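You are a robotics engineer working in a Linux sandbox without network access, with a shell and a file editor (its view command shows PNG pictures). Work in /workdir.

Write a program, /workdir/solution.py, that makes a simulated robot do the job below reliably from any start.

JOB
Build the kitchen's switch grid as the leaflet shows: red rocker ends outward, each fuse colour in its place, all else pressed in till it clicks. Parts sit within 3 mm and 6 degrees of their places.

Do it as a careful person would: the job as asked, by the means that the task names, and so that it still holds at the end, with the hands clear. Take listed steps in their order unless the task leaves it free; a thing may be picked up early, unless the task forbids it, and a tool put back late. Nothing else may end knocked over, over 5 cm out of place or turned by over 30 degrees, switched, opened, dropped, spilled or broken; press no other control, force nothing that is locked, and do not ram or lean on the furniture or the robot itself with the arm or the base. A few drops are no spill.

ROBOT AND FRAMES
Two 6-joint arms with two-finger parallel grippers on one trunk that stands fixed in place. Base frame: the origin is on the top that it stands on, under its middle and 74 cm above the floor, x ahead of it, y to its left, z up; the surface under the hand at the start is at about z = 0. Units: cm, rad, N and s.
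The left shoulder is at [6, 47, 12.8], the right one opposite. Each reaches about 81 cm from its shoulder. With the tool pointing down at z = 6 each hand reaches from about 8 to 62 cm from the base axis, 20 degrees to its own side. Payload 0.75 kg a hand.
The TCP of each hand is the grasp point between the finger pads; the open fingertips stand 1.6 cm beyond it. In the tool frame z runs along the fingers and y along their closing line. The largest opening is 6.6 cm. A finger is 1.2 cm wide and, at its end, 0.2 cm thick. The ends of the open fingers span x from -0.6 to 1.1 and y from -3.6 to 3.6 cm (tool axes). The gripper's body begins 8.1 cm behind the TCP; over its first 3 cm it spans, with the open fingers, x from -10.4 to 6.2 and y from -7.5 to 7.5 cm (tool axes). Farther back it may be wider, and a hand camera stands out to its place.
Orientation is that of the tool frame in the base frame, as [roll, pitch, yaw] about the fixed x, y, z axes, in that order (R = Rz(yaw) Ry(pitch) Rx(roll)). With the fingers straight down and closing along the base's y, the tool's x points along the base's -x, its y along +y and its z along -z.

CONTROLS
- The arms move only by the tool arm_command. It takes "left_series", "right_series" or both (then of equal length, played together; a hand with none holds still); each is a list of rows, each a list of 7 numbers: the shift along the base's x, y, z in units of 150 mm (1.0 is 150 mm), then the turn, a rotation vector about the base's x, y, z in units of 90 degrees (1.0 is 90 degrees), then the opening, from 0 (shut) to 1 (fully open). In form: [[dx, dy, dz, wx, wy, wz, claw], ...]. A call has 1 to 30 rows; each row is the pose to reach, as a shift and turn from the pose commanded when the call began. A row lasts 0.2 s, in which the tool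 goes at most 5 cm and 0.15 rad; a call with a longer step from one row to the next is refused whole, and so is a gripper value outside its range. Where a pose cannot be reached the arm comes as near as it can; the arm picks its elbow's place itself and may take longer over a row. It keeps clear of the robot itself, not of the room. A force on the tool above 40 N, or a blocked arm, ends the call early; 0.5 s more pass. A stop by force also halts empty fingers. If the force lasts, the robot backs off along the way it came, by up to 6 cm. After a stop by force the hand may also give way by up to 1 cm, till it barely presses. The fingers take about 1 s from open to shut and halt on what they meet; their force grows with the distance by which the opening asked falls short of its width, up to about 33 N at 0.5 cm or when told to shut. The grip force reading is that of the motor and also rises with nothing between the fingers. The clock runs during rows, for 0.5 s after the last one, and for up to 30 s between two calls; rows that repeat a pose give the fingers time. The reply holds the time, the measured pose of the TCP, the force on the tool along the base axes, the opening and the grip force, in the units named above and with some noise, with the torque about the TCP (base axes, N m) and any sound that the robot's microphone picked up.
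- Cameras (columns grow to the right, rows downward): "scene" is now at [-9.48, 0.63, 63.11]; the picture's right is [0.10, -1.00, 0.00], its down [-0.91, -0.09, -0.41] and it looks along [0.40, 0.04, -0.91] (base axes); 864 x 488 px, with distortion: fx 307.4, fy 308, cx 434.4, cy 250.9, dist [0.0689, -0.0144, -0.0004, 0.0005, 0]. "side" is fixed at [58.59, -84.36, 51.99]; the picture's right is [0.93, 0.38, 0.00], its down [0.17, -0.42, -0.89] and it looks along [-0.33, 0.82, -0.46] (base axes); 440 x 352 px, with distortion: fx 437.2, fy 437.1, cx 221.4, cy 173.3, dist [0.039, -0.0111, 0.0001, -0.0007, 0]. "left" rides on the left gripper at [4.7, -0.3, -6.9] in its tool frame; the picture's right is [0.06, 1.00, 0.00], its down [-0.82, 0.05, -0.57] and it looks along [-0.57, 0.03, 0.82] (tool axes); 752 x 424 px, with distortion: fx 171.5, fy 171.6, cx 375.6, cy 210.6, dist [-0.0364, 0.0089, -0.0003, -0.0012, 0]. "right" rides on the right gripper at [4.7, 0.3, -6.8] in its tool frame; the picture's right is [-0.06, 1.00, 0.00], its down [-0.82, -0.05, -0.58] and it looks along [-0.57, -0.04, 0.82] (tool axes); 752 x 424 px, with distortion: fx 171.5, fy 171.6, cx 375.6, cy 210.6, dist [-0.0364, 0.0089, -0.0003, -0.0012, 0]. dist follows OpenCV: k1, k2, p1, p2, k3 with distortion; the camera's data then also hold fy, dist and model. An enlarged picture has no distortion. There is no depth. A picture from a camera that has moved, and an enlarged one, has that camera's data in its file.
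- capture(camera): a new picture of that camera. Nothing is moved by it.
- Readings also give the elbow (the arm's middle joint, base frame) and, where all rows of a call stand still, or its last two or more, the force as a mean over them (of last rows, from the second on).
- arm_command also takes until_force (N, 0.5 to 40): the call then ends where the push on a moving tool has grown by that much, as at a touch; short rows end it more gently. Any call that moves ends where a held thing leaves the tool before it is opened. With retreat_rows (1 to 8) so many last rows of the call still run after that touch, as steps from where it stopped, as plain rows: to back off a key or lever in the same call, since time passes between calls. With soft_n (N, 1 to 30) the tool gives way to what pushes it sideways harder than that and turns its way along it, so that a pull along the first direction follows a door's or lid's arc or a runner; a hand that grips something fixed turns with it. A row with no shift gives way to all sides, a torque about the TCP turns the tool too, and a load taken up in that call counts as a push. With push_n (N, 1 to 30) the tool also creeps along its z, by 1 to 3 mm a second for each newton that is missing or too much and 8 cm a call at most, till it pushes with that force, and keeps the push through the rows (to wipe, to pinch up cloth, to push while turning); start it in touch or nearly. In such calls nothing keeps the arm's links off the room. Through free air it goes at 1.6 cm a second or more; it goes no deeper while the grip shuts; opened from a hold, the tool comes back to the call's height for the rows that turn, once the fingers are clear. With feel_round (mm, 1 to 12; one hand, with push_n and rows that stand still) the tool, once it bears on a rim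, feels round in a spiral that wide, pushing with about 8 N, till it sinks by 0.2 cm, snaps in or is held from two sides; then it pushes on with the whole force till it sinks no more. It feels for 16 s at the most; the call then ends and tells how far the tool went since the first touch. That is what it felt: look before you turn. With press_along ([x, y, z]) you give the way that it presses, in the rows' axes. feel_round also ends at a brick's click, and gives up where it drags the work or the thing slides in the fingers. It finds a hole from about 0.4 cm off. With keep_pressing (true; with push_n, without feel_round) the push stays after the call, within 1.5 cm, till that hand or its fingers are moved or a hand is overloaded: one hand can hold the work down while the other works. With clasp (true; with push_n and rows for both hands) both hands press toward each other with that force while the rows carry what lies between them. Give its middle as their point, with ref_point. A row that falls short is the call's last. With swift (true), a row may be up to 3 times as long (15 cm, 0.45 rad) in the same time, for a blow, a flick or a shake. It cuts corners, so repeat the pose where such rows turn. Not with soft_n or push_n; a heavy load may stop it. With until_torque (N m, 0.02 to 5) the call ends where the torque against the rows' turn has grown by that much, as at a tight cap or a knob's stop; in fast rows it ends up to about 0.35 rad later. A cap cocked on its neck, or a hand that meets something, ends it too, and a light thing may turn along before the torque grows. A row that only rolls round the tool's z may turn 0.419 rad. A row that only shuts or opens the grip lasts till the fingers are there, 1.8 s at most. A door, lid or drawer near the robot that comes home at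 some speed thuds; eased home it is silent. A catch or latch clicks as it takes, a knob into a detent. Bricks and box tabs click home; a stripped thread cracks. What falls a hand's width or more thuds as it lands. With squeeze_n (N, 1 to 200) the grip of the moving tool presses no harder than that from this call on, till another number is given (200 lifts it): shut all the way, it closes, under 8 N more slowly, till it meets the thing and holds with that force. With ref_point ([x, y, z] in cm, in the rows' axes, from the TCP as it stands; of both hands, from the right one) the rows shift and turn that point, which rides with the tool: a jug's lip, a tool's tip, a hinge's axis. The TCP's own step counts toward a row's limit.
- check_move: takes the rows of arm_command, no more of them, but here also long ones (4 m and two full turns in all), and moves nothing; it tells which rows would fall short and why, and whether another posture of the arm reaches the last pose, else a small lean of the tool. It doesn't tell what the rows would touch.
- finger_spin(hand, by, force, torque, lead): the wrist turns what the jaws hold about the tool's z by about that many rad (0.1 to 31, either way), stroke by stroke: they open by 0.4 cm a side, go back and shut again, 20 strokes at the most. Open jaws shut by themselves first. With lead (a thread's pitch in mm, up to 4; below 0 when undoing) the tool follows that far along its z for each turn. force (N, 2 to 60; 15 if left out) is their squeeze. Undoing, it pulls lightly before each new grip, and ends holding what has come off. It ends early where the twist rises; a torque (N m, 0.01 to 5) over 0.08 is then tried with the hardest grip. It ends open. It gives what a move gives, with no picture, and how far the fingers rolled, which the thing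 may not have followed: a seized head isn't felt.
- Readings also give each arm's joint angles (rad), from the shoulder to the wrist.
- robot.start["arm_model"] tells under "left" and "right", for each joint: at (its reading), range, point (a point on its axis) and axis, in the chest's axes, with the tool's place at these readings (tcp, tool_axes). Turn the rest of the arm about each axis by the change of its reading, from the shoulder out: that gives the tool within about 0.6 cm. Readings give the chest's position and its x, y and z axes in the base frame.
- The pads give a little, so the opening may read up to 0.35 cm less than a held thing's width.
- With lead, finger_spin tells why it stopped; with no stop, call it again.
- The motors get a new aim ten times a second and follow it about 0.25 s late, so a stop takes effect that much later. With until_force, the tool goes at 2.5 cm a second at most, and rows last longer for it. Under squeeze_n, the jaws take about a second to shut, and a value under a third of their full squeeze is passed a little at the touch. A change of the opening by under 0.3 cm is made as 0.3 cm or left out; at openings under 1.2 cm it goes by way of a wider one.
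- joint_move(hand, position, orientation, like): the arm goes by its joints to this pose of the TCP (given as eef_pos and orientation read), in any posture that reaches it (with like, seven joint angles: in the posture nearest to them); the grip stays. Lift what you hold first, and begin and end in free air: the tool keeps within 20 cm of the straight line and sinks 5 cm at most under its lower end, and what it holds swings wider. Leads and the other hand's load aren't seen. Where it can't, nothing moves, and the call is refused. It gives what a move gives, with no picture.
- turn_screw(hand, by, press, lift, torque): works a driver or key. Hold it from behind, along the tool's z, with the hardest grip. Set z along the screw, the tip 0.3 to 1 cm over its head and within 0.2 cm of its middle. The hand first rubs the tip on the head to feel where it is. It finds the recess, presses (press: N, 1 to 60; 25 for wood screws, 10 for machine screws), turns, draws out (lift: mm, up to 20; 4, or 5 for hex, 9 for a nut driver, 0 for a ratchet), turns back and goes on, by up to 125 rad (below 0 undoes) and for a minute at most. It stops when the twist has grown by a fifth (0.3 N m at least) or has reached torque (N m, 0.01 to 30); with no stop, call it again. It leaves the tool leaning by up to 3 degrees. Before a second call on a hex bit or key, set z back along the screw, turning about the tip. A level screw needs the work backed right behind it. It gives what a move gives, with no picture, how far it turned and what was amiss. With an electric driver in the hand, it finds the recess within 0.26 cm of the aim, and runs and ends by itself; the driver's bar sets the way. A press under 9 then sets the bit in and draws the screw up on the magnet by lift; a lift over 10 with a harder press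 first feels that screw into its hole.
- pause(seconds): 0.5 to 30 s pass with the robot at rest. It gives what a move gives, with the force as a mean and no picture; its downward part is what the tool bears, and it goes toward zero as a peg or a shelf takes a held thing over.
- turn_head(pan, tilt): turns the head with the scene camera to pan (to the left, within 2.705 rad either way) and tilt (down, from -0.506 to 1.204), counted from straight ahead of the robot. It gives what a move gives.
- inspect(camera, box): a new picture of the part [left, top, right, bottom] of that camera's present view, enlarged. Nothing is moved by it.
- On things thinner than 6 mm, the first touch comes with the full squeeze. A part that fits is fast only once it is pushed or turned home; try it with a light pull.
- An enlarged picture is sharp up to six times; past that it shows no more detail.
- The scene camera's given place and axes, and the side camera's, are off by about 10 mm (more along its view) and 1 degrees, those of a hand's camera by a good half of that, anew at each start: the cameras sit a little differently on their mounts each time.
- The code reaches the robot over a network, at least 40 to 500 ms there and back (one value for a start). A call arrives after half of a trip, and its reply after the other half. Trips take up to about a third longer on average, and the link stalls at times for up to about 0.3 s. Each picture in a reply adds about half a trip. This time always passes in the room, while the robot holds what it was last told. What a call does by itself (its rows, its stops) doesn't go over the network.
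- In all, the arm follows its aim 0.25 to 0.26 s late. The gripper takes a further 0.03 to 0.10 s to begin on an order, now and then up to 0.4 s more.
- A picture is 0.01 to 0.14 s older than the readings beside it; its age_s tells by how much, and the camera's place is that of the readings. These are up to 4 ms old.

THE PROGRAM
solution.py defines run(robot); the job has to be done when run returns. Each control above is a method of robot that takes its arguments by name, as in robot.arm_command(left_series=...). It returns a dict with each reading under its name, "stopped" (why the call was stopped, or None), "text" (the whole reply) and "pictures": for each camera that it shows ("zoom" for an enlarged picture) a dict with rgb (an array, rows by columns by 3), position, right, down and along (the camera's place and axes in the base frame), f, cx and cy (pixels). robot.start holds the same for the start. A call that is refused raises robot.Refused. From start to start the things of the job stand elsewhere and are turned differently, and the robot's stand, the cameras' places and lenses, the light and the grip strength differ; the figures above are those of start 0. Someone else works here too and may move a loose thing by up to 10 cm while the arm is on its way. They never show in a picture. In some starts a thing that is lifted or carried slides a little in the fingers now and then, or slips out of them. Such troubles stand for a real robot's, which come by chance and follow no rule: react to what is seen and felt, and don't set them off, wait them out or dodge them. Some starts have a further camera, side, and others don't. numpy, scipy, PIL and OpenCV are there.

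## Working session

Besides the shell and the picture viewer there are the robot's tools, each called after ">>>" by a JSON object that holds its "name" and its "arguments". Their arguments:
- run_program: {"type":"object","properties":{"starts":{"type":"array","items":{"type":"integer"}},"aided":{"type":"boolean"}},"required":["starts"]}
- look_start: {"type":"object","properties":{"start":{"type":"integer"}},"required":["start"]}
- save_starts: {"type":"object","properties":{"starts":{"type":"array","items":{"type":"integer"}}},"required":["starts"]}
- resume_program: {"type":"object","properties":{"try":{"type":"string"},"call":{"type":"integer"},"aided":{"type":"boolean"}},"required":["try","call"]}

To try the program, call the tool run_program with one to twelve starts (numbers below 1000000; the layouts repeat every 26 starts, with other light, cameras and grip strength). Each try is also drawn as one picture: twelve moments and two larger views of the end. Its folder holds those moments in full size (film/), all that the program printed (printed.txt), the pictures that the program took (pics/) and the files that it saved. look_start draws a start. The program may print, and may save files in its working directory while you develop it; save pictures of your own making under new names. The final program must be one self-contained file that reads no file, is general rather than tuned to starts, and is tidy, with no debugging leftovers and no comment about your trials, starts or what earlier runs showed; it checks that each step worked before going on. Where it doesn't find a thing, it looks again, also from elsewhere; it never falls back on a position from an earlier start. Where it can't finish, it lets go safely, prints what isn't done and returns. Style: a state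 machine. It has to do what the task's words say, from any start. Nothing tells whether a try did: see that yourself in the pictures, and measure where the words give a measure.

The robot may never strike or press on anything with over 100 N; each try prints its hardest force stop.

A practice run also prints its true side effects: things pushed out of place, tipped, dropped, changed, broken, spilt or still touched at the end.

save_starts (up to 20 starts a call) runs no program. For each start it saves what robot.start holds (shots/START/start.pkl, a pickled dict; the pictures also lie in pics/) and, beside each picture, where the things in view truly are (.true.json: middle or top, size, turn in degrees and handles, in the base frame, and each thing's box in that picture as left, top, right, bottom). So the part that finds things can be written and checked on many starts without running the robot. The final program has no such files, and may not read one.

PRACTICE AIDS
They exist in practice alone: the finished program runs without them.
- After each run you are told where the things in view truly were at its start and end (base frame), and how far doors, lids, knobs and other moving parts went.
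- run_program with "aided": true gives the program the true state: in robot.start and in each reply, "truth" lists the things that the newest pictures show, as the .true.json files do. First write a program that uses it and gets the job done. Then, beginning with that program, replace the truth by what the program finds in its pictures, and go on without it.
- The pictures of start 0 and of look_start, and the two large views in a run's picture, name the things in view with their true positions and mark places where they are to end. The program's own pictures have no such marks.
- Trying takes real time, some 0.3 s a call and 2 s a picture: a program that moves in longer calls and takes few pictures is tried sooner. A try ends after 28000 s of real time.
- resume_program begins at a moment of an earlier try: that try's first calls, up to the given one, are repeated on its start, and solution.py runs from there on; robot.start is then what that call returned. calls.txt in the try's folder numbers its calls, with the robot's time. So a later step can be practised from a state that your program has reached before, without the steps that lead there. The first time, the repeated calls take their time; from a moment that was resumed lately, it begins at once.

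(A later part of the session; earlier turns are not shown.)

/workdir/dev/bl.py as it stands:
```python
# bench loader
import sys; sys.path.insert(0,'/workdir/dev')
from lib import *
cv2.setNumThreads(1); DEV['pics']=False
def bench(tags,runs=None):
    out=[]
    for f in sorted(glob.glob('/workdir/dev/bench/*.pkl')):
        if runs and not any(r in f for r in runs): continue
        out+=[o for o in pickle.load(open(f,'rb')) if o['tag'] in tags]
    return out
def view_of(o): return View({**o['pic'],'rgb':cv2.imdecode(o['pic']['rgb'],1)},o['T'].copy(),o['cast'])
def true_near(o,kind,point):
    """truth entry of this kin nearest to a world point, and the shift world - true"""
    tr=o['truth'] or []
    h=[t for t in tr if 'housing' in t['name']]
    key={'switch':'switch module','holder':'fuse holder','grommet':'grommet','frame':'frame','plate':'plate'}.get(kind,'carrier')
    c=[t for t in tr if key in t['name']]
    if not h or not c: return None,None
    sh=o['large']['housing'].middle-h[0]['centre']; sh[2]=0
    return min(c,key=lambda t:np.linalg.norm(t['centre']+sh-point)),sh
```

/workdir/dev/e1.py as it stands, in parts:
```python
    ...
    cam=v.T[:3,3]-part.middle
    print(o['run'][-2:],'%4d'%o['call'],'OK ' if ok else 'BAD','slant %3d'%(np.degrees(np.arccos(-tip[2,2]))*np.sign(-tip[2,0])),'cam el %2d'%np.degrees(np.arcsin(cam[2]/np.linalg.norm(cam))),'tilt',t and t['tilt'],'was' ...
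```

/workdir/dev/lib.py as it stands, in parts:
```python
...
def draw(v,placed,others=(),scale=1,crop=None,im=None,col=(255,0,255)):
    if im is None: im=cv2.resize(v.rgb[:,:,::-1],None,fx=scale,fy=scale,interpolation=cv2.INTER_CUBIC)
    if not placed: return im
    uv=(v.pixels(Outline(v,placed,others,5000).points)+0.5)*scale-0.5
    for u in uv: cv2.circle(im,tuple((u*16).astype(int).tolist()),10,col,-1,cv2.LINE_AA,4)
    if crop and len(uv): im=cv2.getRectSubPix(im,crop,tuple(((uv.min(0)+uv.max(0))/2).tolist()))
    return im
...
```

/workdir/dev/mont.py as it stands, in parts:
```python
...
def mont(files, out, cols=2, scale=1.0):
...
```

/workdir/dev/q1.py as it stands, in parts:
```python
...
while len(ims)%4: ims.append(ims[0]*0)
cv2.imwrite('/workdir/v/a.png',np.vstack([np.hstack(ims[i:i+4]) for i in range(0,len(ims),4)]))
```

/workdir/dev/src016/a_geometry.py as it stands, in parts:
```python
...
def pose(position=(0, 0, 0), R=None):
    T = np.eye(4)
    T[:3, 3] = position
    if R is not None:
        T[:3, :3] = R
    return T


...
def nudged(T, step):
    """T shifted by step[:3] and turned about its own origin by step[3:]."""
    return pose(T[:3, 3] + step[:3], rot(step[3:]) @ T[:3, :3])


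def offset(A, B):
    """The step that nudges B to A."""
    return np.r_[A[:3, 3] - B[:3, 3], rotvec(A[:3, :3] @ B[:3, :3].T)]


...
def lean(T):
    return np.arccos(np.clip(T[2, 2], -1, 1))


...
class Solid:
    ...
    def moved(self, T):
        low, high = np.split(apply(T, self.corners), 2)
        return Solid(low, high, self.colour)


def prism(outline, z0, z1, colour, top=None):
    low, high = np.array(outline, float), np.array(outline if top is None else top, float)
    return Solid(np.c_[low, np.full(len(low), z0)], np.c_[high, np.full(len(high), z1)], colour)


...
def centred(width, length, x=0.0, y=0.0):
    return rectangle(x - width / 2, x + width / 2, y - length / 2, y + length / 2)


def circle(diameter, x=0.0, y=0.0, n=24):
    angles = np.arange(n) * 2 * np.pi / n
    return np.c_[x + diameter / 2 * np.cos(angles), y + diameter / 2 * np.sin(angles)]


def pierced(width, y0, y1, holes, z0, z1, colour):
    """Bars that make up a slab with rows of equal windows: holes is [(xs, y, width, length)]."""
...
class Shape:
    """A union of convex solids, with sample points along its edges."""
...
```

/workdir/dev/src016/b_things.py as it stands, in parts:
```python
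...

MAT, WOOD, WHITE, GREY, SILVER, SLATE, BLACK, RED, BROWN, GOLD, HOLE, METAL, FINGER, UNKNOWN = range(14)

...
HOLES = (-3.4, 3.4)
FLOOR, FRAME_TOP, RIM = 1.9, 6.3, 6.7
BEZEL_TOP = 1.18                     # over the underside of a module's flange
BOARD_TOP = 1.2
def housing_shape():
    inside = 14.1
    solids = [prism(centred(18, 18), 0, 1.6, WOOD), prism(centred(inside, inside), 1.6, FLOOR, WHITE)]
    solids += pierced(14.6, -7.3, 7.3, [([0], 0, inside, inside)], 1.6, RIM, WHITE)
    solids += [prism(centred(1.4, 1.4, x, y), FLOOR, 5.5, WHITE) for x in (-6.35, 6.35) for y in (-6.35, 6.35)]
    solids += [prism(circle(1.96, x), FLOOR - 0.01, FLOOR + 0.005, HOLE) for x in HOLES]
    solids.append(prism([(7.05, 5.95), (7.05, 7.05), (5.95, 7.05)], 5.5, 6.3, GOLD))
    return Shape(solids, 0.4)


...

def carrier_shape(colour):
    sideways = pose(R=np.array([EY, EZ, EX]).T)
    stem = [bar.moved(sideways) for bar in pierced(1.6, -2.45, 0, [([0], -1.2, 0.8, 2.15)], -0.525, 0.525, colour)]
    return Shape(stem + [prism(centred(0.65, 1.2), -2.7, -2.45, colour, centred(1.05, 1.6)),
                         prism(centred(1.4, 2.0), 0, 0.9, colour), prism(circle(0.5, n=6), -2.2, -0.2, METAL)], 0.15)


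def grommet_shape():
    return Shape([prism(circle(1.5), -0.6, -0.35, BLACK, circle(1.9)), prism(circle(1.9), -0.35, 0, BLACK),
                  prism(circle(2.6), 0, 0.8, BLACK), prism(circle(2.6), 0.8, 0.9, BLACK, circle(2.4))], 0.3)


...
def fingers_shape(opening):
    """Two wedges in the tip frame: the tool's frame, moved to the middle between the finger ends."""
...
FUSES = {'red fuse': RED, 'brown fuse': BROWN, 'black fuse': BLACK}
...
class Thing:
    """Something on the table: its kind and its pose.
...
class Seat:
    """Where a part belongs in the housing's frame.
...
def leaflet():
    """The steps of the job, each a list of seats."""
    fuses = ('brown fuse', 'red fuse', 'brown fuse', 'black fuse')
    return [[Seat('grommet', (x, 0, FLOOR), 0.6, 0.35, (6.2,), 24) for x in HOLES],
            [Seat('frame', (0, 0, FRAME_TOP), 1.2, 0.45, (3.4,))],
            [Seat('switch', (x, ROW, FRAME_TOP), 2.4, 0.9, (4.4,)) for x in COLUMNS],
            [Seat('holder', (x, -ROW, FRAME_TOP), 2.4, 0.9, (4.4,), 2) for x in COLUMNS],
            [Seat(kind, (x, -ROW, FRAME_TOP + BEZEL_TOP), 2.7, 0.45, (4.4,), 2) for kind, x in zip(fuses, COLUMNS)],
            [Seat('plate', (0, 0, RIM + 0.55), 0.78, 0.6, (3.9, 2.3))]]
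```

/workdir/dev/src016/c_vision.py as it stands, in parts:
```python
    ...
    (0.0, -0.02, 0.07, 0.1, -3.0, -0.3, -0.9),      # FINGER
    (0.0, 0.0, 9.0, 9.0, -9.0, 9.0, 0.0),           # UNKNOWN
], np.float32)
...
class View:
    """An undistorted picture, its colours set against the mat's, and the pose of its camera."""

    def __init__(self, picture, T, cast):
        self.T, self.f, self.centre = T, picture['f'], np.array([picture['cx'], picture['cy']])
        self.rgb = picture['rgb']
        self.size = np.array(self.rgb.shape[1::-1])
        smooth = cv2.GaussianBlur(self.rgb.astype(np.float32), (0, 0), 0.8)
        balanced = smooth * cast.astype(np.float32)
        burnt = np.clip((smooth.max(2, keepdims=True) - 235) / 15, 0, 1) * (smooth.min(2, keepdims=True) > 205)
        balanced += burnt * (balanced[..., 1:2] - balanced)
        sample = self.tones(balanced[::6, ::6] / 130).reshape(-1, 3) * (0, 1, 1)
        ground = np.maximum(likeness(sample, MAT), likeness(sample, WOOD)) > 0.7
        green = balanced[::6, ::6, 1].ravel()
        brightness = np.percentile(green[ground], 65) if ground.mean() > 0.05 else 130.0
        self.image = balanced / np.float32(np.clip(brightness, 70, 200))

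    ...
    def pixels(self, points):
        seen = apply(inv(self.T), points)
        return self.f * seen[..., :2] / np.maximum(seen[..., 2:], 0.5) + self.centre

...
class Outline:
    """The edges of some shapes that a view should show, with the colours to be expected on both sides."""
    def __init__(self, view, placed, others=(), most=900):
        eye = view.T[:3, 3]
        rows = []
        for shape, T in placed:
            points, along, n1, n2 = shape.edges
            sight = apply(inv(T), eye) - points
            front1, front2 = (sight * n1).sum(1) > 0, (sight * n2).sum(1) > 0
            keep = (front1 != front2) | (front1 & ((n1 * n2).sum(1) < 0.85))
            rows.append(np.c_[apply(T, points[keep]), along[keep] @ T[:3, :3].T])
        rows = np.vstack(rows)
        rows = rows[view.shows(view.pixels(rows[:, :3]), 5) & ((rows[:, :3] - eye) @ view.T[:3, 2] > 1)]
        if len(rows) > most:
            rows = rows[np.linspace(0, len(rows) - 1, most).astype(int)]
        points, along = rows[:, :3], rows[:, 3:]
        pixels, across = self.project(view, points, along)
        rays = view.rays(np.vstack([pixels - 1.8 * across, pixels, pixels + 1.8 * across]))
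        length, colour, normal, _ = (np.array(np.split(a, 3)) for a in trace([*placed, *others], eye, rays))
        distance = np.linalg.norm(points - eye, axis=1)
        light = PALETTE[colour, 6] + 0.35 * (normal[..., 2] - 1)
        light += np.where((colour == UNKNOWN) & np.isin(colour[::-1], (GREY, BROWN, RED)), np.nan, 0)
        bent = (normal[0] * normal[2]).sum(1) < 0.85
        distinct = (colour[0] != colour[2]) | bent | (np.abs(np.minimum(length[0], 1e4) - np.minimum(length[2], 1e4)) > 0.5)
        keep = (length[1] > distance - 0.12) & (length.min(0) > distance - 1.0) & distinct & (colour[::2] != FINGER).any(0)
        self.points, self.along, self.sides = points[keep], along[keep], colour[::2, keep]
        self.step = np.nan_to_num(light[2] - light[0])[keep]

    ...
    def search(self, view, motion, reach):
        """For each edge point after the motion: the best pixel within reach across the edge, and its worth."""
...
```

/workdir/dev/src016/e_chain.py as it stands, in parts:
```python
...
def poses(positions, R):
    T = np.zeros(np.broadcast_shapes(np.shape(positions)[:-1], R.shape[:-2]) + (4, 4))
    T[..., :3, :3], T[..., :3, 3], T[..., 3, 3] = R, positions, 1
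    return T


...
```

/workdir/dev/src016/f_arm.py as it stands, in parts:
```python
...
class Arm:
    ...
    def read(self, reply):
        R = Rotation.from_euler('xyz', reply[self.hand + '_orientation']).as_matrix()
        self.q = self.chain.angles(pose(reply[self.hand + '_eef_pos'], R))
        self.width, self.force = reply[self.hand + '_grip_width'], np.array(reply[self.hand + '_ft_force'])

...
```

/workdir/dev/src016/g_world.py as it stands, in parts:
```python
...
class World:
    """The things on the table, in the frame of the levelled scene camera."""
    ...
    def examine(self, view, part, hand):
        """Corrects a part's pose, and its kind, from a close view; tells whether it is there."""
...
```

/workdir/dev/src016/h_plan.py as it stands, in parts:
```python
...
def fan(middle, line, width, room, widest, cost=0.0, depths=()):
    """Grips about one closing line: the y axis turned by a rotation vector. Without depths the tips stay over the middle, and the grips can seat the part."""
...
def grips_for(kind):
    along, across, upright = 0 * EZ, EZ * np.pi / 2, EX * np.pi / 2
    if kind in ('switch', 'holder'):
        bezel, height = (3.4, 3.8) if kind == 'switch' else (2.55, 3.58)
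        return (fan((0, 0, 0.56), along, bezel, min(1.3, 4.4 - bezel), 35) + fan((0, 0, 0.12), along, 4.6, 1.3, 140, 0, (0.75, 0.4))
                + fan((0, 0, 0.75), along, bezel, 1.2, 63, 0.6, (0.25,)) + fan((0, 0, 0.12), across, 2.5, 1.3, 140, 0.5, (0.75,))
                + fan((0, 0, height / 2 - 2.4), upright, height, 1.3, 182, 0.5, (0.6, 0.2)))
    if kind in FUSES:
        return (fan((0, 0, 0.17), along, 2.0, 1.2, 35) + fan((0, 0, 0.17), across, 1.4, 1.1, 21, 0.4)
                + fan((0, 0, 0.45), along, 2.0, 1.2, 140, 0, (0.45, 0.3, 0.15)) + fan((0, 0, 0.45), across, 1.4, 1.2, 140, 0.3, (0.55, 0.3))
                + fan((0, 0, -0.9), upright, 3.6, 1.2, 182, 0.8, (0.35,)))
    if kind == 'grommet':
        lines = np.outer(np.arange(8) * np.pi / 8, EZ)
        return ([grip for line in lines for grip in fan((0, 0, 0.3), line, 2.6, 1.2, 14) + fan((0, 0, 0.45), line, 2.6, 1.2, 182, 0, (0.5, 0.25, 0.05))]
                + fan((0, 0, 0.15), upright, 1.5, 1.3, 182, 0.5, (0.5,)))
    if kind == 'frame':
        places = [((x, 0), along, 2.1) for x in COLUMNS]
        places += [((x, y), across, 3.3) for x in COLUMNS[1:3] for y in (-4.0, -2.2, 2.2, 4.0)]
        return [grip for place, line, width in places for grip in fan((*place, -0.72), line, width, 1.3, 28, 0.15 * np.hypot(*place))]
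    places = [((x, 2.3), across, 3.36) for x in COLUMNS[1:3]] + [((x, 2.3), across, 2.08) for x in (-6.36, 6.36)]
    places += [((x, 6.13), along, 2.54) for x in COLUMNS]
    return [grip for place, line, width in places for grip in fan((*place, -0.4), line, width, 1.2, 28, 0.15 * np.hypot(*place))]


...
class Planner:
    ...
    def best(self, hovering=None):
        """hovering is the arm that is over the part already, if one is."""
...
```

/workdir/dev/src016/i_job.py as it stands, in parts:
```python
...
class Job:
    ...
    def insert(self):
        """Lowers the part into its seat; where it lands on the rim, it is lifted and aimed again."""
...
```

```bash
cd /workdir && python - <<'EOF'
import re
p='src/b_things.py'; s=open(p).read()
s=s.replace("FLOOR, FRAME_TOP, RIM = 1.9, 6.3, 6.7","FLOOR, POST_TOP, FRAME_TOP, RIM = 2.0, 5.6, 6.4, 6.7")
s=s.replace("FLOOR, 5.5, WHITE)","FLOOR, POST_TOP, WHITE)").replace("5.5, 6.3, GOLD))","POST_TOP, FRAME_TOP, GOLD))")
s=s.replace("BEZEL_TOP = 1.18 ","BEZEL_TOP = 1.17 ")
old=s[s.index("def carrier_shape"):s.index("def grommet_shape")]
new='''def carrier_shape(colour):
    sideways = pose(R=np.array([EY, EZ, EX]).T)
    stem = [bar.moved(sideways) for bar in pierced(1.62, -2.35, 0, [([0], -1.1, 0.8, 2.15)], -0.51, 0.51, colour)]
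    return Shape(stem + [prism(centred(0.65, 1.2), -2.6, -2.35, colour, centred(1.02, 1.62)),
                         prism(centred(1.35, 1.94), 0, 0.95, colour), prism(circle(0.5, n=6), -2.1, -0.1, METAL)], 0.15)


'''
s=s.replace(old,new)
s=s.replace("Seat('frame', (0, 0, FRAME_TOP), 1.2, 0.45, (3.4,))","Seat('frame', (0, 0, FRAME_TOP), 1.1, 0.2, (3.4,))")
s=s.replace("FRAME_TOP + BEZEL_TOP), 2.7, 0.45","FRAME_TOP + BEZEL_TOP), 2.6, 0.45")
s=s.replace("RIM + 0.55), 0.78, 0.6","RIM + 0.55), 0.87, 0.5")
open(p,'w').write(s)
p='src/h_plan.py'; s=open(p).read()
s=s.replace("fan((0, 0, 0.17), along, 2.0, 1.2, 35) + fan((0, 0, 0.17), across, 1.4, 1.1, 21, 0.4)","fan((0, 0, 0.25), along, 2.0, 1.2, 35) + fan((0, 0, 0.25), across, 1.4, 1.1, 21, 0.4)")
s=s.replace("fan((0, 0, 0.45), along, 2.0, 1.2, 140, 0, (0.45, 0.3, 0.15)) + fan((0, 0, 0.45), across, 1.4, 1.2, 140, 0.3, (0.55, 0.3))","fan((0, 0, 0.5), along, 2.0, 1.2, 140, 0, (0.45, 0.3, 0.15)) + fan((0, 0, 0.5), across, 1.4, 1.2, 140, 0.3, (0.55, 0.3))")
s=s.replace("fan((0, 0, -0.9), upright, 3.6","fan((0, 0, -0.8), upright, 3.6")
open(p,'w').write(s)
EOF
cat > dev/e2.py <<'EOF'
# examine results against truth; prints only the doubtful ones
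from bl import *
import io,contextlib
kinds=[a for a in sys.argv[1:] if not a[0].isdigit()]
B=[o for o in bench(['examine'],[a for a in sys.argv[1:] if a[0].isdigit()]) if o['part'].kind not in World.LARGE and (not kinds or any(k in o['part'].kind for k in kinds))]
class W(World):
    def __init__(s,o): s.large=o['large']; s._s=o['seated']; s.loose=[t for t in o['loose'] if np.linalg.norm(t.middle-o['part'].middle)>0.01]
    def seated(s): return s._s
E=[];ims=[]
for o in B:
    v=view_of(o); w=W(o); part=Thing(o['part'].kind,o['part'].T.copy(),o['part'].sure); tip=o['tip']; hand=[(fingers_shape(round(o['width'],2)),tip)]
    with contextlib.redirect_stdout(io.StringIO()) as f: ok=w.examine(v,part,hand)
    t,sh=true_near(o,part.kind,part.middle)
    line=[l for l in f.getvalue().split('\n') if 'examine' in l][0]
    e=lambda p:10*(p.middle-t['centre']-sh) if t else np.zeros(3)
    cam=v.T[:3,3]-part.middle; tilt=np.degrees(lean(part.T)); err=e(part); E.append((*err,float(line.split('sup')[1][:4])))
    if not ok or abs(err[2])>1.5 or np.hypot(*err[:2])>5 or (t and abs(tilt-t['tilt'])>5):
        print(o['run'][-2:],'%4d'%o['call'],'OK ' if ok else 'BAD','cam el %2d'%np.degrees(np.arcsin(cam[2]/np.linalg.norm(cam))),'true tilt',t and t['tilt'],'was',e(o['part']).round(1),'now',err.round(1),line[11:line.index('[')])
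        ims.append(cv2.getRectSubPix(draw(v,[part],hand,2),(480,400),tuple((2*v.pixels(part.middle)).tolist())))
print(len(E),np.percentile(np.abs(E),[50,90],axis=0).round(2))
if ims: mont(ims[:12],'/workdir/v/a.png',4,0.8)
EOF
cd dev; export OMP_NUM_THREADS=1; python e2.py switch holder grommet > /tmp/e2b.txt & sleep 1; python e2.py fuse; wait; cat /tmp/e2b.txt
```

```text
57  298 OK  cam el 62 true tilt 0 was [-6.4  2.8  0.9] now [-6.4  2.3 -0.2]  red fuse q1.41 sup0.50 spill0.08 tilt 0 True rest 0.00 
57  312 OK  cam el 69 true tilt 0 was [-10.1   0.2   0.8] now [-9.7 -0.2 -0.1]  brown fuse q1.11 sup0.49 spill0.09 tilt 0 True rest 0.00 
57  325 OK  cam el 58 true tilt 0 was [-8.   0.8  0.8] now [-7.7  0.5 -0.1]  brown fuse q1.18 sup0.46 spill0.17 tilt 0 True rest 0.00 
57  342 OK  cam el 71 true tilt 86 was [-6.5  3.8  0.5] now [-5.2  3.7  0.3]  black fuse q1.39 sup0.43 spill0.08 tilt 86 True rest 0.00 
57  352 OK  cam el 68 true tilt 0 was [-12.   -1.2   0.7] now [-10.1  -0.8  -0.1]  black fuse q1.18 sup0.50 spill0.04 tilt 0 True rest 0.00 
67  308 OK  cam el 65 true tilt 0 was [7.5 2.9 0.8] now [ 4.3  2.6 -0. ]  black fuse q0.88 sup0.35 spill0.06 tilt 0 True rest 0.02 
67  310 OK  cam el 58 true tilt 0 was [3.8 1.7 0.9] now [ 4.8  2.7 -0.1]  brown fuse q1.17 sup0.54 spill0.10 tilt 0 True rest 0.00 
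67  328 OK  cam el 82 true tilt 0 was [8.7 2.2 0.8] now [9.  0.5 0.3]  brown fuse q1.05 sup0.78 spill0.10 tilt 4 False rest 0.30 
67  385 OK  cam el 65 true tilt 0 was [ 4.5 -2.6  0.9] now [ 4.8 -2.4 -0.1]  red fuse q1.34 sup0.48 spill0.07 tilt 0 True rest 0.00 
67  402 OK  cam el 67 true tilt 86 was [ 6.3 -5.9  0.4] now [ 6.9 -6.3  0.4]  brown fuse q1.05 sup0.46 spill0.02 tilt 85 True rest 0.00 
67  414 OK  cam el 69 true tilt 0 was [-0.9 -3.8  0.7] now [-2.9 -4.7 -0.2]  brown fuse q0.78 sup0.44 spill0.01 tilt 0 True rest 0.00 
67  432 OK  cam el 64 true tilt 0 was [ 6.5  7.9 -3.6] now [ 4.5  3.2 -0.2]  black fuse q1.15 sup0.41 spill0.07 tilt 0 True rest 0.00 
68  356 OK  cam el 80 true tilt 86 was [ 5.1 -2.2  0.6] now [ 6.7 -1.1  0.2]  brown fuse q1.25 sup0.47 spill0.02 tilt 85 True rest 0.00 
68  379 OK  cam el 71 true tilt 0 was [ 1.4 -4.   0.7] now [ 0.7 -5.2 -0.1]  brown fuse q0.74 sup0.42 spill0.00 tilt 0 True rest 0.00 
68  451 OK  cam el 72 true tilt 86 was [3.3 1.  0.4] now [4.9 0.9 0.3]  black fuse q1.36 sup0.53 spill0.06 tilt 86 True rest 0.00 
68  488 OK  cam el 68 true tilt 86 was [5.  2.3 0.4] now [4.6 2.3 0.3]  red fuse q1.36 sup0.50 spill0.07 tilt 86 True rest 0.00 
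38 [[2.46 2.33 0.2  0.46]
 [7.09 4.62 0.35 0.56]]
57   32 OK  cam el 69 true tilt 0 was [ 5.7  2.2 -0.4] now [ 5.8  2.2 -0.4]  grommet q1.42 sup0.70 spill0.11 tilt 0 False rest 0.00 
57   89 BAD cam el 80 true tilt 86 was [ 18.5 -51.2   0.4] now [ 18.5 -51.2   0.4]  holder q-1.16 sup0.00 spill0.02 tilt 85 False rest 0.00 
57  101 OK  cam el 71 true tilt 86 was [8.  1.9 0.3] now [8.  1.1 0.3]  switch q1.23 sup0.45 spill0.02 tilt 86 True rest 0.00 
57  112 OK  cam el 70 true tilt 0 was [ 5.6  1.3 -0.3] now [ 6.7  1.5 -0.2]  switch q1.33 sup0.48 spill0.02 tilt 0 True rest 0.00 
57  145 OK  cam el 62 true tilt 84 was [ 7.7  0.2 -0.2] now [ 7.   0.1 -0.5]  switch q1.43 sup0.65 spill0.04 tilt 84 False rest 0.03 
57  157 OK  cam el 69 true tilt 0 was [ 6.   2.4 -0.3] now [ 6.   2.4 -0.2]  switch q1.38 sup0.53 spill0.02 tilt 0 True rest 0.00 
57  205 OK  cam el 68 true tilt 0 was [-5.4  1.2 -0.1] now [-5.4  1.3  0. ]  holder q1.41 sup0.56 spill0.02 tilt 0 True rest 0.00 
57  232 OK  cam el 70 true tilt 86 was [-10.2  -0.3   0.2] now [-10.3  -0.1   0.2]  holder q1.35 sup0.61 spill0.02 tilt 86 True rest 0.00 
57  242 OK  cam el 69 true tilt 0 was [-15.9  -1.5  -0.2] now [-12.6  -2.2  -0.1]  holder q1.52 sup0.64 spill0.04 tilt 0 True rest 0.00 
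57  257 OK  cam el 69 true tilt 110 was [-8.7  2.9  0.3] now [-8.4  3.   0.6]  holder q1.55 sup0.79 spill0.04 tilt 112 False rest 0.05 
57  268 OK  cam el 75 true tilt 86 was [-11.6  -2.3   0.5] now [-11.2  -2.4   0.1]  holder q1.55 sup0.68 spill0.04 tilt 86 True rest 0.00 
57  279 OK  cam el 62 true tilt 0 was [-12.4  -2.2  -0.2] now [-11.   -3.   -0.1]  holder q1.55 sup0.68 spill0.05 tilt 0 True rest 0.00 
63   32 BAD cam el 69 true tilt 0 was [-24.8  73.4  -0.4] now [-24.8  73.4  -0.4]  grommet q-1.15 sup0.01 spill0.03 tilt 100 False rest 0.10 
67   48 OK  cam el 66 true tilt 0 was [-6.2 -1.5 -0.5] now [-5.8 -1.4 -0.5]  grommet q1.47 sup0.77 spill0.09 tilt 0 False rest 0.00 
67   77 OK  cam el 69 true tilt 0 was [-7.4  0.6 -0.2] now [-7.6  0.6 -0. ]  switch q1.27 sup0.50 spill0.02 tilt 0 True rest 0.02 
67   92 OK  cam el 80 true tilt 86 was [-5.7  1.   0.3] now [-5.   0.8  0.3]  switch q1.40 sup0.58 spill0.02 tilt 86 True rest 0.00 
67  102 OK  cam el 69 true tilt 0 was [-3.4 -2.2 -0.3] now [-4.1 -3.1 -0.1]  switch q1.35 sup0.55 spill0.04 tilt 0 True rest 0.00 
67  153 OK  cam el 73 true tilt 101 was [-7.4 -1.7  0.4] now [-7.7 -2.6  0.5]  switch q1.38 sup0.66 spill0.03 tilt 103 False rest 0.05 
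67  163 OK  cam el 73 true tilt 86 was [-6.3  1.3  0.2] now [-7.5  1.1  0.3]  switch q1.33 sup0.57 spill0.01 tilt 86 True rest 0.00 
67  173 OK  cam el 69 true tilt 0 was [-7.1  0.4 -0.3] now [-7.9  0.5 -0.1]  switch q1.30 sup0.47 spill0.02 tilt 0 True rest 0.00 
67  209 OK  cam el 75 true tilt 86 was [ 7.7 -2.   0.2] now [ 7.5 -2.   0.2]  holder q1.27 sup0.50 spill0.03 tilt 86 True rest 0.00 
67  221 OK  cam el 70 true tilt 0 was [-1.6 -5.2 -0.2] now [-4.9 -6.8  0.1]  holder q1.45 sup0.62 spill0.03 tilt 0 True rest 0.00 
67  234 OK  cam el 60 true tilt 86 was [7.2 0.1 0.1] now [6.9 0.1 0.1]  holder q1.25 sup0.53 spill0.02 tilt 86 True rest 0.00 
67  246 OK  cam el 70 true tilt 0 was [-1.3 -2.4 -0.2] now [-2.6 -4.7  0. ]  holder q1.46 sup0.61 spill0.04 tilt 0 True rest 0.00 
67  267 OK  cam el 58 true tilt 110 was [ 8.9 -2.2  0.3] now [ 9.2 -2.1  0.6]  holder q1.57 sup0.81 spill0.04 tilt 110 False rest 0.02 
67  279 OK  cam el 67 true tilt 86 was [ 8.9 -5.3  0.5] now [ 9.7 -6.4  0.5]  holder q1.36 sup0.57 spill0.04 tilt 87 False rest 0.17 
67  291 OK  cam el 70 true tilt 0 was [-2.2 -4.3 -0.2] now [-3.9 -4.7 -0.1]  holder q1.46 sup0.63 spill0.03 tilt 0 True rest 0.00 
68  102 OK  cam el 66 true tilt 57 was [-5.3 -0.7  0.2] now [-4.9 -0.9 -0.4]  switch q1.35 sup0.68 spill0.02 tilt 58 False rest 0.02 
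68  256 OK  cam el 66 true tilt 90 was [ 6.  -1.5 -0.5] now [ 5.8 -1.1 -0.4]  holder q1.24 sup0.55 spill0.03 tilt 90 False rest 0.03 
68  268 OK  cam el 69 true tilt 0 was [ 1.1 -3.7 -0.2] now [-2.6 -4.8  0. ]  holder q1.40 sup0.57 spill0.03 tilt 0 True rest 0.00 
68  286 OK  cam el 67 true tilt 90 was [5.8 1.1 0.1] now [5.4 1.3 0.1]  holder q1.35 sup0.61 spill0.03 tilt 90 False rest 0.00 
68  299 OK  cam el 69 true tilt 0 was [ 1.2 -2.3 -0.2] now [-2.9 -4.7 -0. ]  holder q1.41 sup0.58 spill0.03 tilt 0 True rest 0.00 
68  327 OK  cam el 74 true tilt 86 was [ 4.3 -3.3  0.5] now [ 5.3 -2.   0.3]  holder q1.54 sup0.64 spill0.04 tilt 86 True rest 0.00 
81 [[3.78 1.37 0.18 0.57]
 [8.4  3.13 0.45 0.69]]
```

```bash
cd /workdir && cat > dev/q3.py <<'EOF'
# housing fit in the plate views
from bl import *
B=[o for o in bench(['sight']) if o['seat'].kind==(sys.argv[1] if len(sys.argv)>1 else 'plate') and o['held']]
Z={s.kind:s.poses[0][2,3] for st in leaflet() for s in st}
for o in B:
    v=view_of(o); H=o['large']['housing']
    seated=[Thing(s.kind,pose((*s.T[:2,3],Z[s.kind]),s.T[:3,:3])) for s in o['seated']]
    hand=[(fingers_shape(round(o['width'],2)),o['tip']),(SHAPES[o['held'].kind],o['tip']@o['held'].T)]
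    out=[]
    for things in ([H,*seated],[s for s in seated if s.kind in FUSES or s.kind=='switch']):
        if not things: continue
        others=[t for t in [H,*seated] if t not in things]+hand; best=None; rng=np.random.default_rng(0)
        for a in range(6):
            d=np.r_[rng.normal(size=2)*0.2,0,0,0,rng.normal()*0.01]*(a>0); M=nudged(H.T,d)@inv(H.T)
            f=Fit(v,[(t.shape,M@t.T) for t in things],M@H.T,[(s,M@T) if k<len(others)-2 else (s,T) for k,(s,T) in enumerate(others)],(12,8,6,3,2,2),(.3,.3,.1,.006,.006,.02),500)
            if best is None or f.support>best.support: best=f
        out.append('sup %.2f n %3d '%(best.support,best.count)+str((offset(best.T,H.T)*(10,10,10,57,57,57)).round(1)))
    print(o['run'][-2:],o['call'],'h %.1f'%((o['tip']@o['held'].T)[2,3]-o['goal'][2,3]),' | '.join(out))
EOF
cd dev; OMP_NUM_THREADS=1 python q3.py
```

```text
57 374 h 4.1 sup 0.54 n  75 [-0.3 -0.6  0.3  0.   0.  -0.1] | sup 0.47 n  86 [-0.2 -0.8  0.2  0.   0.  -0.2]
57 376 h 3.5 sup 0.22 n  68 [ 0.  -0.4  0.  -0.  -0.   0.3] | sup 0.19 n  64 [ 0.1 -0.2 -0.1  0.   0.   0.2]
57 378 h 3.7 sup 0.21 n  66 [-0.2 -0.5 -0.  -0.   0.   0.2] | sup 0.21 n  63 [-0.  -0.4 -0.2 -0.   0.   0.2]
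57 380 h 3.1 sup 0.20 n  69 [ 0.1 -0.4  0.1 -0.   0.   0.1] | sup 0.19 n  67 [ 0.3  0.1 -0.1  0.  -0.   0. ]
57 382 h 1.5 sup 0.13 n  52 [ 0.  -0.  -0.1 -0.   0.   0.2] | sup 0.14 n  70 [ 0.  -0.1 -0.2 -0.   0.   0. ]
57 384 h 0.9 sup 0.14 n  51 [-0.2 -0.9  0.2 -0.   0.  -0.2] | sup 0.18 n  78 [ 0.  -0.7  0.4 -0.   0.   0.1]
63 489 h 4.9 sup 0.43 n  62 [ 1.9 -0.5 -0.2 -0.   0.   0.1] | sup 0.39 n  76 [ 2.  -0.4 -0.2  0.   0.   0.2]
63 491 h 3.3 sup 0.21 n  66 [ 0.2 -0.  -0.1 -0.  -0.   0.3] | sup 0.26 n  59 [ 0.3  0.1 -0.2 -0.   0.  -0.2]
63 493 h 3.6 sup 0.25 n  76 [-1.4  0.1 -0.1 -0.  -0.   0.1] | sup 0.18 n  67 [-0.7 -0.4 -0.2 -0.   0.  -0.3]
63 495 h 2.5 sup 0.16 n  53 [-0.8 -0.3 -0.  -0.  -0.   0. ] | sup 0.16 n  73 [-0.9 -0.3 -0.1 -0.   0.  -0.1]
63 497 h 1.0 sup 0.14 n  45 [-2.2 -0.3 -0.  -0.  -0.   0.1] | sup 0.16 n  75 [-2.1 -0.1 -0.1 -0.  -0.   0.3]
63 508 h 3.6 sup 0.51 n  59 [-2.   1.8  0.  -0.   0.  -0.1] | sup 0.34 n  42 [-1.4  1.   0.1 -0.  -0.   0. ]
63 510 h 3.9 sup 0.24 n  63 [-0.1  0.2  0.2 -0.   0.   0.1] | sup 0.25 n  62 [ 0.1  0.3  0.2 -0.   0.  -0.1]
63 512 h 3.7 sup 0.24 n  70 [ 0.4  0.   0.4 -0.  -0.   0.3] | sup 0.25 n  64 [ 0.1 -0.1  0.1 -0.   0.  -0.1]
63 514 h 2.1 sup 0.13 n  48 [-0.3 -0.3  0.1 -0.   0.  -0. ] | sup 0.19 n  63 [ 0.7 -0.3 -0.  -0.   0.1 -0.5]
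63 516 h 1.4 sup 0.12 n  53 [ 0.7 -0.1 -0.3 -0.   0.   0.1] | sup 0.13 n  70 [ 0.4  0.1  0.  -0.   0.  -0.4]
67 454 h 4.1 sup 0.56 n  41 [-0.7 -0.7 -0.1  0.  -0.   0.1] | sup 0.40 n  45 [-1.3 -0.9 -0.  -0.  -0.  -0. ]
67 460 h 4.2 sup 0.53 n  38 [-1.6 -0.8  0.  -0.   0.1  0.1] | sup 0.40 n  45 [-1.7 -0.8 -0.  -0.   0.   0.1]
67 462 h 3.9 sup 0.22 n  49 [-1.1 -0.7 -0.2  0.  -0.   0.1] | sup 0.24 n  61 [-1.3 -1.  -0.4 -0.   0.   0.1]
67 464 h 3.6 sup 0.23 n  54 [-0.   0.2  0.  -0.   0.   0.1] | sup 0.25 n  59 [-0.6  0.2 -0.1 -0.   0.  -0.3]
67 466 h 2.4 sup 0.22 n  47 [ 0.6 -0.1  0.2  0.   0.   0.1] | sup 0.16 n  56 [ 0.5 -0.1  0.2  0.   0.   0.1]
67 468 h 1.2 sup 0.27 n  41 [-0.2 -0.6 -0.2  0.  -0.   0.1] | sup 0.23 n  55 [-0.1 -0.9 -0.3 -0.   0.1  0.1]
68 519 h 3.9 sup 0.48 n  49 [-1.1  0.7  0.1 -0.  -0.  -0.2] | sup 0.53 n  46 [-1.2  0.4  0.3 -0.  -0.  -0.1]
68 521 h 3.5 sup 0.13 n  60 [-0.5  0.2  0.1 -0.  -0.  -0. ] | sup 0.16 n  59 [-0.4 -0.8 -0.   0.  -0.  -0. ]
68 523 h 1.6 sup 0.21 n  44 [ 0.3 -0.1  0.1 -0.   0.  -0. ] | sup 0.20 n  57 [-0.2 -1.1  0.6  0.   0.  -0.2]
68 525 h 0.9 sup 0.25 n  57 [-2.6  0.1  0.2 -0.1  0.   0. ] | sup 0.27 n  72 [ 0.5  0.2  0.3 -0.   0.  -0.2]
```

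```bash
cd /workdir && cat > /tmp/q4.py <<'EOF'
import sys; sys.path.insert(0,'/workdir/dev')
from bl import *
B=[o for o in bench(['sight']) if (o['run'][-2:],o['call']) in (('57',384),('63',497),('68',525),('67',468))]
Z={s.kind:s.poses[0][2,3] for st in leaflet() for s in st}; ims=[]
for o in B:
    v=view_of(o); H=o['large']['housing']
    seated=[Thing(s.kind,pose((*s.T[:2,3],Z[s.kind]),s.T[:3,:3])) for s in o['seated']]
    hand=[(fingers_shape(round(o['width'],2)),o['tip']),(SHAPES[o['held'].kind],o['tip']@o['held'].T)]
    things=[H,*seated]; f=Fit(v,things,H.T,hand,(12,8,6,3,2,2),(.3,.3,.1,.006,.006,.02),5000); M=f.T@inv(H.T)
    print(f.support,f.count,offset(f.T,H.T)*10)
    ol=Outline(v,[(t.shape,M@t.T) for t in things],hand,5000); found,across,worth=ol.search(v,np.eye(4),2); px=v.pixels(ol.points)
    im=cv2.resize(v.rgb[:,:,::-1],None,fx=2,fy=2,interpolation=cv2.INTER_CUBIC)
    for p,q,w in zip(px,found,worth):
        g=w*np.exp(-.5*((p-q)**2).sum()); cv2.circle(im,tuple(((p+.25)*2).astype(int).tolist()),2,(0,255,0) if g>0.4 else (0,255,255) if w>0.4 else (255,0,255),-1)
    c=np.median(px,0)*2; ims.append(cv2.getRectSubPix(im,(900,640),(float(c[0]),320.0)))
mont(ims,'/workdir/v/a.png',2,0.85)
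EOF
OMP_NUM_THREADS=1 python /tmp/q4.py
```

```text
0.14785846981863318 553 [ 0.414 -0.422  0.555  0.003 -0.001  0.083]
0.1385438318660066 521 [-2.036 -0.013 -0.124 -0.003 -0.011  0.071]
0.2236017553535239 424 [-0.052 -0.849 -0.521 -0.002  0.02  -0.008]
0.24363356492473384 509 [ 0.486 -0.235  0.564 -0.035  0.016 -0.023]
```

View /workdir/v/a.png

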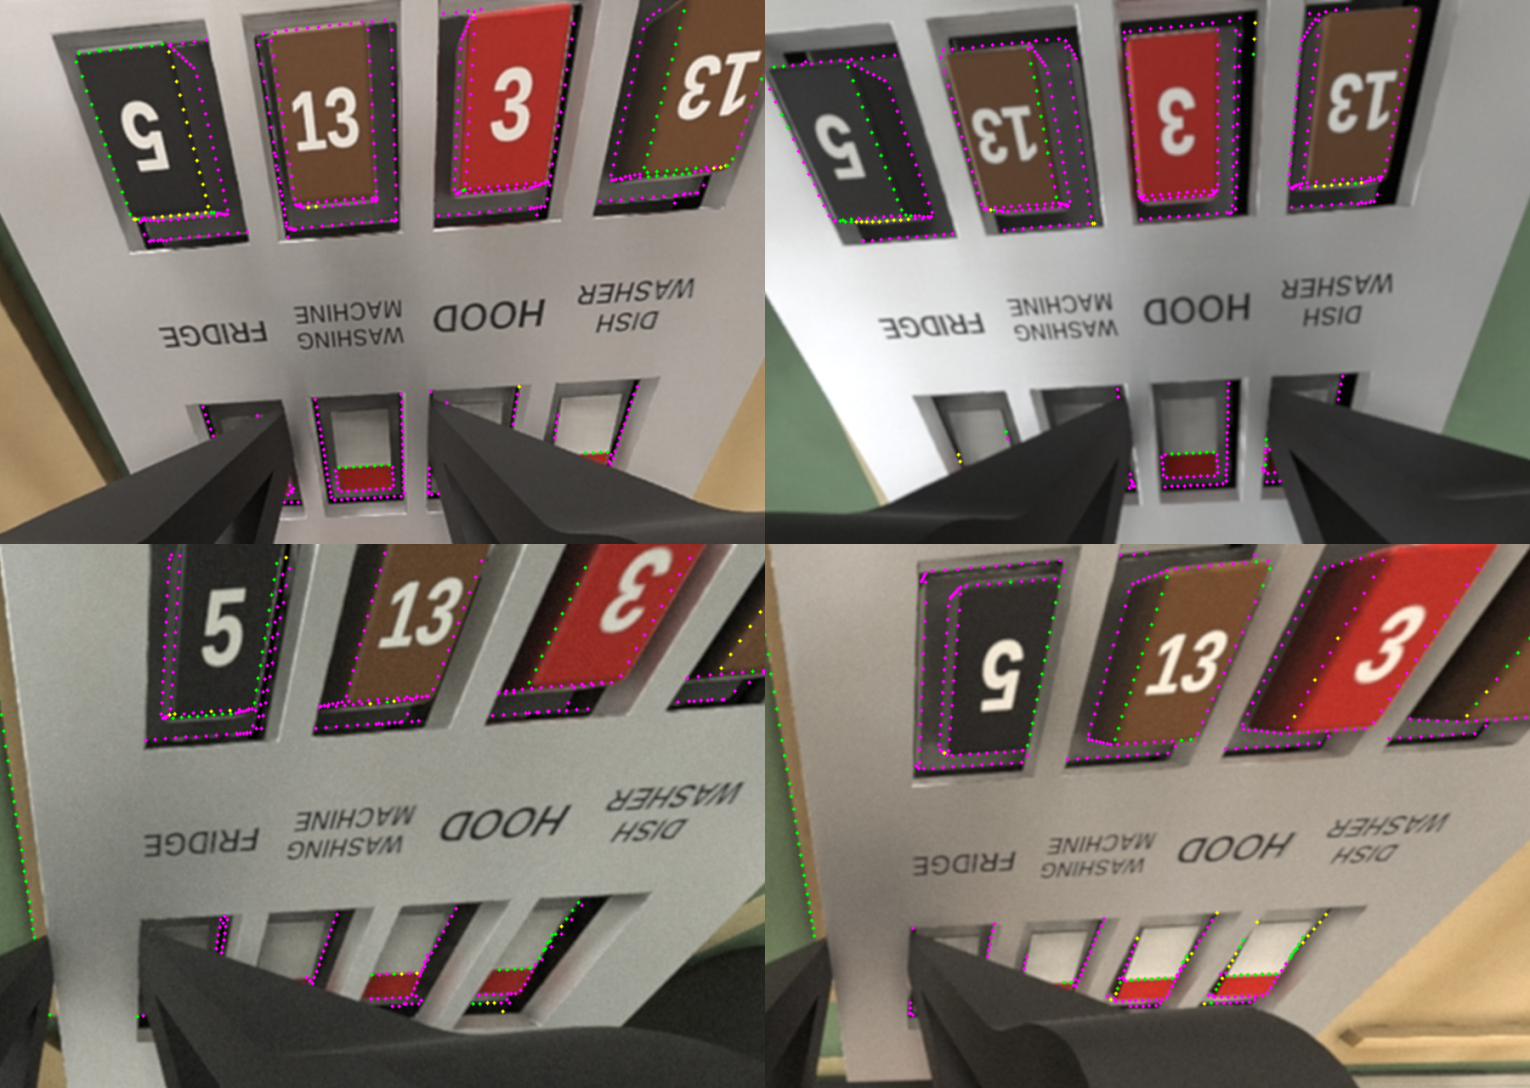

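```bash
cd /workdir && python - <<'EOF'
p='src/b_things.py'; s=open(p).read()
s=s.replace("METAL, FINGER, UNKNOWN = range(14)","METAL, FINGER, SHADED, UNKNOWN = range(15)")
open(p,'w').write(s)
p='src/c_vision.py'; s=open(p).read()
s=s.replace("""    (0.0, 0.0, 9.0, 9.0,""","""    (0.0, -0.01, 0.06, 0.085, -1.6, 1.0, -0.55),    # SHADED white
    (0.0, 0.0, 9.0, 9.0,""")
s=s.replace('''    """An undistorted picture, its colours set against the mat's, and the pose of its camera."""

''','''    """An undistorted picture, its colours set against the mat's, and the pose of its camera.

    white is the colour in which white things are expected."""

''')
s=s.replace("        self.rgb = picture['rgb']\n","        self.rgb, self.white = picture['rgb'], WHITE\n")
s=s.replace("        distance = np.linalg.norm(points - eye, axis=1)\n        light","        colour[colour == WHITE] = view.white\n        distance = np.linalg.norm(points - eye, axis=1)\n        light")
open(p,'w').write(s)
p='dev/q3.py'; s=open(p).read()
s=s.replace("for things in ([H,*seated],[s for s in seated if s.kind in FUSES or s.kind=='switch']):","for things,white,most in (([H,*seated],WHITE,2500),([H,*seated],SHADED,2500)):\n        v.white=white").replace(".02),500)",".02),most)")
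open(p,'w').write(s)
EOF
cd dev; export OMP_NUM_THREADS=1; python q3.py frame > /tmp/fr.txt & python q3.py; wait; cat /tmp/fr.txt
```

```text
57 374 h 4.1 sup 0.53 n 347 [-0.1 -0.4  0.2  0.1 -0.1 -0.1] | sup 0.61 n 348 [-0.2 -0.4  0.2  0.1  0.  -0.1]
57 376 h 3.5 sup 0.23 n 343 [ 0.  -0.1 -0.1 -0.  -0.   0.3] | sup 0.45 n 342 [ 0.  -0.1 -0.3  0.1 -0.   0.3]
57 378 h 3.7 sup 0.21 n 359 [ 0.  -0.3 -0.1 -0.  -0.   0.4] | sup 0.46 n 357 [-0.1 -0.3 -0.   0.  -0.   0.3]
57 380 h 3.1 sup 0.18 n 352 [ 0.2 -0.2 -0.2  0.  -0.1  0.3] | sup 0.45 n 357 [ 0.1 -0.2 -0.2  0.1 -0.   0.3]
57 382 h 1.5 sup 0.12 n 275 [ 0.  -0.1 -0.2 -0.   0.   0.1] | sup 0.41 n 277 [-0.1 -0.2 -0.2  0.   0.1  0.1]
57 384 h 0.9 sup 0.15 n 275 [ 0.4 -0.4  0.5  0.   0.   0.5] | sup 0.39 n 279 [ 0.4 -0.5  0.5  0.   0.   0.4]
63 489 h 4.9 sup 0.45 n 327 [ 1.9 -0.6 -0.5 -0.1 -0.1  0.1] | sup 0.52 n 321 [ 2.1 -0.4 -0.5  0.  -0.1  0.2]
63 491 h 3.3 sup 0.19 n 336 [-0.   0.2 -0.1 -0.1 -0.   0.1] | sup 0.40 n 341 [-0.2  0.3 -0.1 -0.   0.   0.2]
63 493 h 3.6 sup 0.25 n 376 [-1.3  0.  -0.3 -0.  -0.   0.1] | sup 0.41 n 372 [-1.4  0.1 -0.3 -0.  -0.1  0.1]
63 495 h 2.5 sup 0.12 n 281 [-1.2 -0.4 -0.4 -0.1  0.  -0. ] | sup 0.36 n 280 [-1.6  0.1 -0.4 -0.1 -0.1  0.3]
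63 497 h 1.0 sup 0.14 n 264 [-2.   0.  -0.1 -0.  -0.1  0.4] | sup 0.33 n 259 [-2.1 -0.  -0.3 -0.  -0.   0.4]
63 508 h 3.6 sup 0.54 n 294 [-1.6  2.1  0.2 -0.1 -0.   0. ] | sup 0.53 n 294 [-1.7  2.1 -0.  -0.   0.  -0. ]
63 510 h 3.9 sup 0.25 n 334 [ 0.1  0.5  0.8 -0.  -0.   0.1] | sup 0.48 n 336 [-0.   0.4  0.6  0.  -0.  -0. ]
63 512 h 3.7 sup 0.23 n 317 [ 0.5  0.2  0.8 -0.  -0.1  0.1] | sup 0.47 n 320 [ 0.4  0.   0.6 -0.  -0.1  0.1]
63 514 h 2.1 sup 0.13 n 258 [-0.3  0.   0.2 -0.   0.   0.2] | sup 0.50 n 257 [-0.1  0.1  0.3 -0.1  0.   0.3]
63 516 h 1.4 sup 0.10 n 217 [-1.4  0.2  0.3 -0.   0.   0.2] | sup 0.40 n 219 [-0.8  0.8  0.5  0.   0.   0.5]
67 454 h 4.1 sup 0.48 n 208 [-1.  -0.9 -0.1 -0.   0.1  0.2] | sup 0.53 n 205 [-0.9 -0.8 -0.5 -0.   0.1  0.2]
67 460 h 4.2 sup 0.47 n 204 [-0.9 -0.5 -0.3 -0.   0.1  0.2] | sup 0.50 n 206 [-1.  -0.5 -0.5 -0.   0.1  0.2]
67 462 h 3.9 sup 0.26 n 274 [-1.1 -0.9 -0.7  0.   0.  -0. ] | sup 0.41 n 271 [-1.1 -0.8 -0.8 -0.1  0.1  0. ]
67 464 h 3.6 sup 0.22 n 280 [-0.2  0.2 -0.3 -0.  -0.   0. ] | sup 0.41 n 265 [-0.2  0.2 -0.3  0.   0.1  0.1]
67 466 h 2.4 sup 0.19 n 231 [ 0.6 -0.2  0.3 -0.   0.   0.1] | sup 0.40 n 231 [ 0.6 -0.2  0.4  0.1 -0.   0.2]
67 468 h 1.2 sup 0.23 n 222 [-0.  -0.8 -0.4  0.   0.1 -0. ] | sup 0.48 n 218 [-0.  -0.9 -0.6  0.   0.2 -0. ]
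68 519 h 3.9 sup 0.48 n 249 [-1.4  0.5  0.4 -0.   0.  -0.2] | sup 0.54 n 250 [-1.4  0.5  0.3 -0.1  0.  -0.2]
68 521 h 3.5 sup 0.15 n 280 [-0.4  0.3  0.1  0.  -0.1 -0.1] | sup 0.41 n 289 [-0.5  0.2  0.1 -0.   0.  -0. ]
68 523 h 1.6 sup 0.20 n 233 [-0.2 -0.2  0.6 -0.   0.  -0.4] | sup 0.42 n 259 [ 0.6 -0.1 -0.1 -0.1  0.  -0.2]
68 525 h 0.9 sup 0.25 n 265 [ 0.5 -0.2  0.6 -0.2  0.1 -0.1] | sup 0.45 n 265 [ 0.5 -0.2  0.7 -0.2  0.  -0.1]
57 62 h 3.5 sup 0.43 n 144 [-0.6 -0.2 -0.1  0.1 -0.1  0.4] | sup 0.33 n 144 [-0.7  0.  -0.1 -0.  -0.   0.2]
57 64 h 3.1 sup 0.30 n  45 [-0.5 -0.3  0.1 -0.   0.   0. ] | sup 0.64 n  43 [-0.  -0.3 -0.  -0.   0.   0.2]
57 66 h 3.3 sup 0.38 n  36 [-0.8  0.   0.1 -0.  -0.   0.1] | sup 0.75 n  37 [-0.9  0.   0.1 -0.  -0.   0. ]
57 68 h 1.4 sup 0.17 n  25 [-1.3 -0.4  0.  -0.   0.  -0.1] | sup 0.71 n  24 [ 0.   0.4  0.1  0.  -0.  -0.3]
63 92 h 3.7 sup 0.51 n 163 [ 1.3 -0.3 -0.   0.1  0.  -0.1] | sup 0.49 n 161 [-0.4 -0.7 -0.4  0.  -0.1  0. ]
63 94 h 3.2 sup 0.37 n  31 [ 0.  -0.2  0.1 -0.  -0.   0.3] | sup 0.62 n  32 [-0.  -0.5  0.2 -0.   0.   0.3]
63 96 h 1.4 sup 0.14 n  20 [-0.4 -0.   0.  -0.  -0.   0. ] | sup 0.79 n  20 [-0.4 -0.   0.  -0.  -0.   0. ]
63 103 h 3.3 sup 0.47 n 165 [ 0.4  2.5  0.2 -0.1  0.  -0.5] | sup 0.45 n 167 [ 0.6  2.9  0.2 -0.1  0.  -0.8]
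63 105 h 3.4 sup 0.38 n  41 [-0.3  1.  -0.   0.  -0.  -0.1] | sup 0.59 n  45 [-0.5  0.7 -0.   0.   0.  -0.1]
63 107 h 3.4 sup 0.34 n  36 [-0.5 -0.3 -0.  -0.   0.   0.1] | sup 0.64 n  36 [-0.5  0.3  0.2 -0.  -0.  -0. ]
63 109 h 1.5 sup 0.16 n  21 [-2.2 -0.9 -0.  -0.   0.   0.2] | sup 0.85 n  18 [-0.7 -0.9 -0.  -0.  -0.   0.3]
63 121 h 2.8 sup 0.45 n 141 [-0.2  1.8  0.  -0.1  0.   0. ] | sup 0.44 n 140 [-0.1  1.9 -0.1 -0.  -0.1 -0.1]
63 123 h 3.3 sup 0.35 n  37 [-0.7  0.9  0.1 -0.   0.   0.5] | sup 0.64 n  41 [-0.8  1.9  0.1 -0.   0.   0.2]
63 125 h 3.4 sup 0.26 n  43 [-1.   0.4  0.  -0.   0.   0.4] | sup 0.66 n  47 [-1.2  1.7  0.  -0.  -0.   0.1]
63 127 h 3.2 sup 0.19 n  35 [ 0.1 -1.   0.  -0.   0.   0.3] | sup 0.61 n  33 [-1.2 -0.6  0.1 -0.   0.  -0.4]
63 129 h 1.8 sup 0.21 n  19 [ 2.3  1.3 -0.   0.  -0.  -0.4] | sup 0.83 n  14 [ 0.1 -0.   0.   0.  -0.   0.1]
67 68 h 4.0 sup 0.69 n 169 [-1.4 -0.4 -0.5  0.1 -0.1 -0.3] | sup 0.55 n 169 [-1.4 -0.3 -0.5  0.1 -0.1 -0.3]
67 70 h 2.9 sup 0.39 n  27 [ 0.1  1.   0.1  0.  -0.   0.1] | sup 0.61 n  29 [-0.3  1.   0.1  0.   0.  -0.2]
67 72 h 1.5 sup 0.17 n  19 [-0.5  0.3 -0.  -0.  -0.   0.2] | sup 0.79 n  19 [ 0.4  0.2  0.   0.  -0.   0. ]
68 88 h 3.8 sup 0.50 n 191 [-2.6  0.1  1.2  0.1 -0.2 -0. ] | sup 0.37 n 192 [-2.5  0.2  0.8  0.  -0.2  0.1]
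68 90 h 3.2 sup 0.25 n  30 [-0.4 -0.5 -0.1 -0.   0.  -0.1] | sup 0.65 n  29 [-0.3 -0.5 -0.1 -0.   0.  -0.1]
68 92 h 1.4 sup 0.09 n  20 [ 0.1 -1.1  0.   0.   0.  -0. ] | sup 0.81 n  20 [-1.  -1.1 -0.   0.   0.  -0.3]
```

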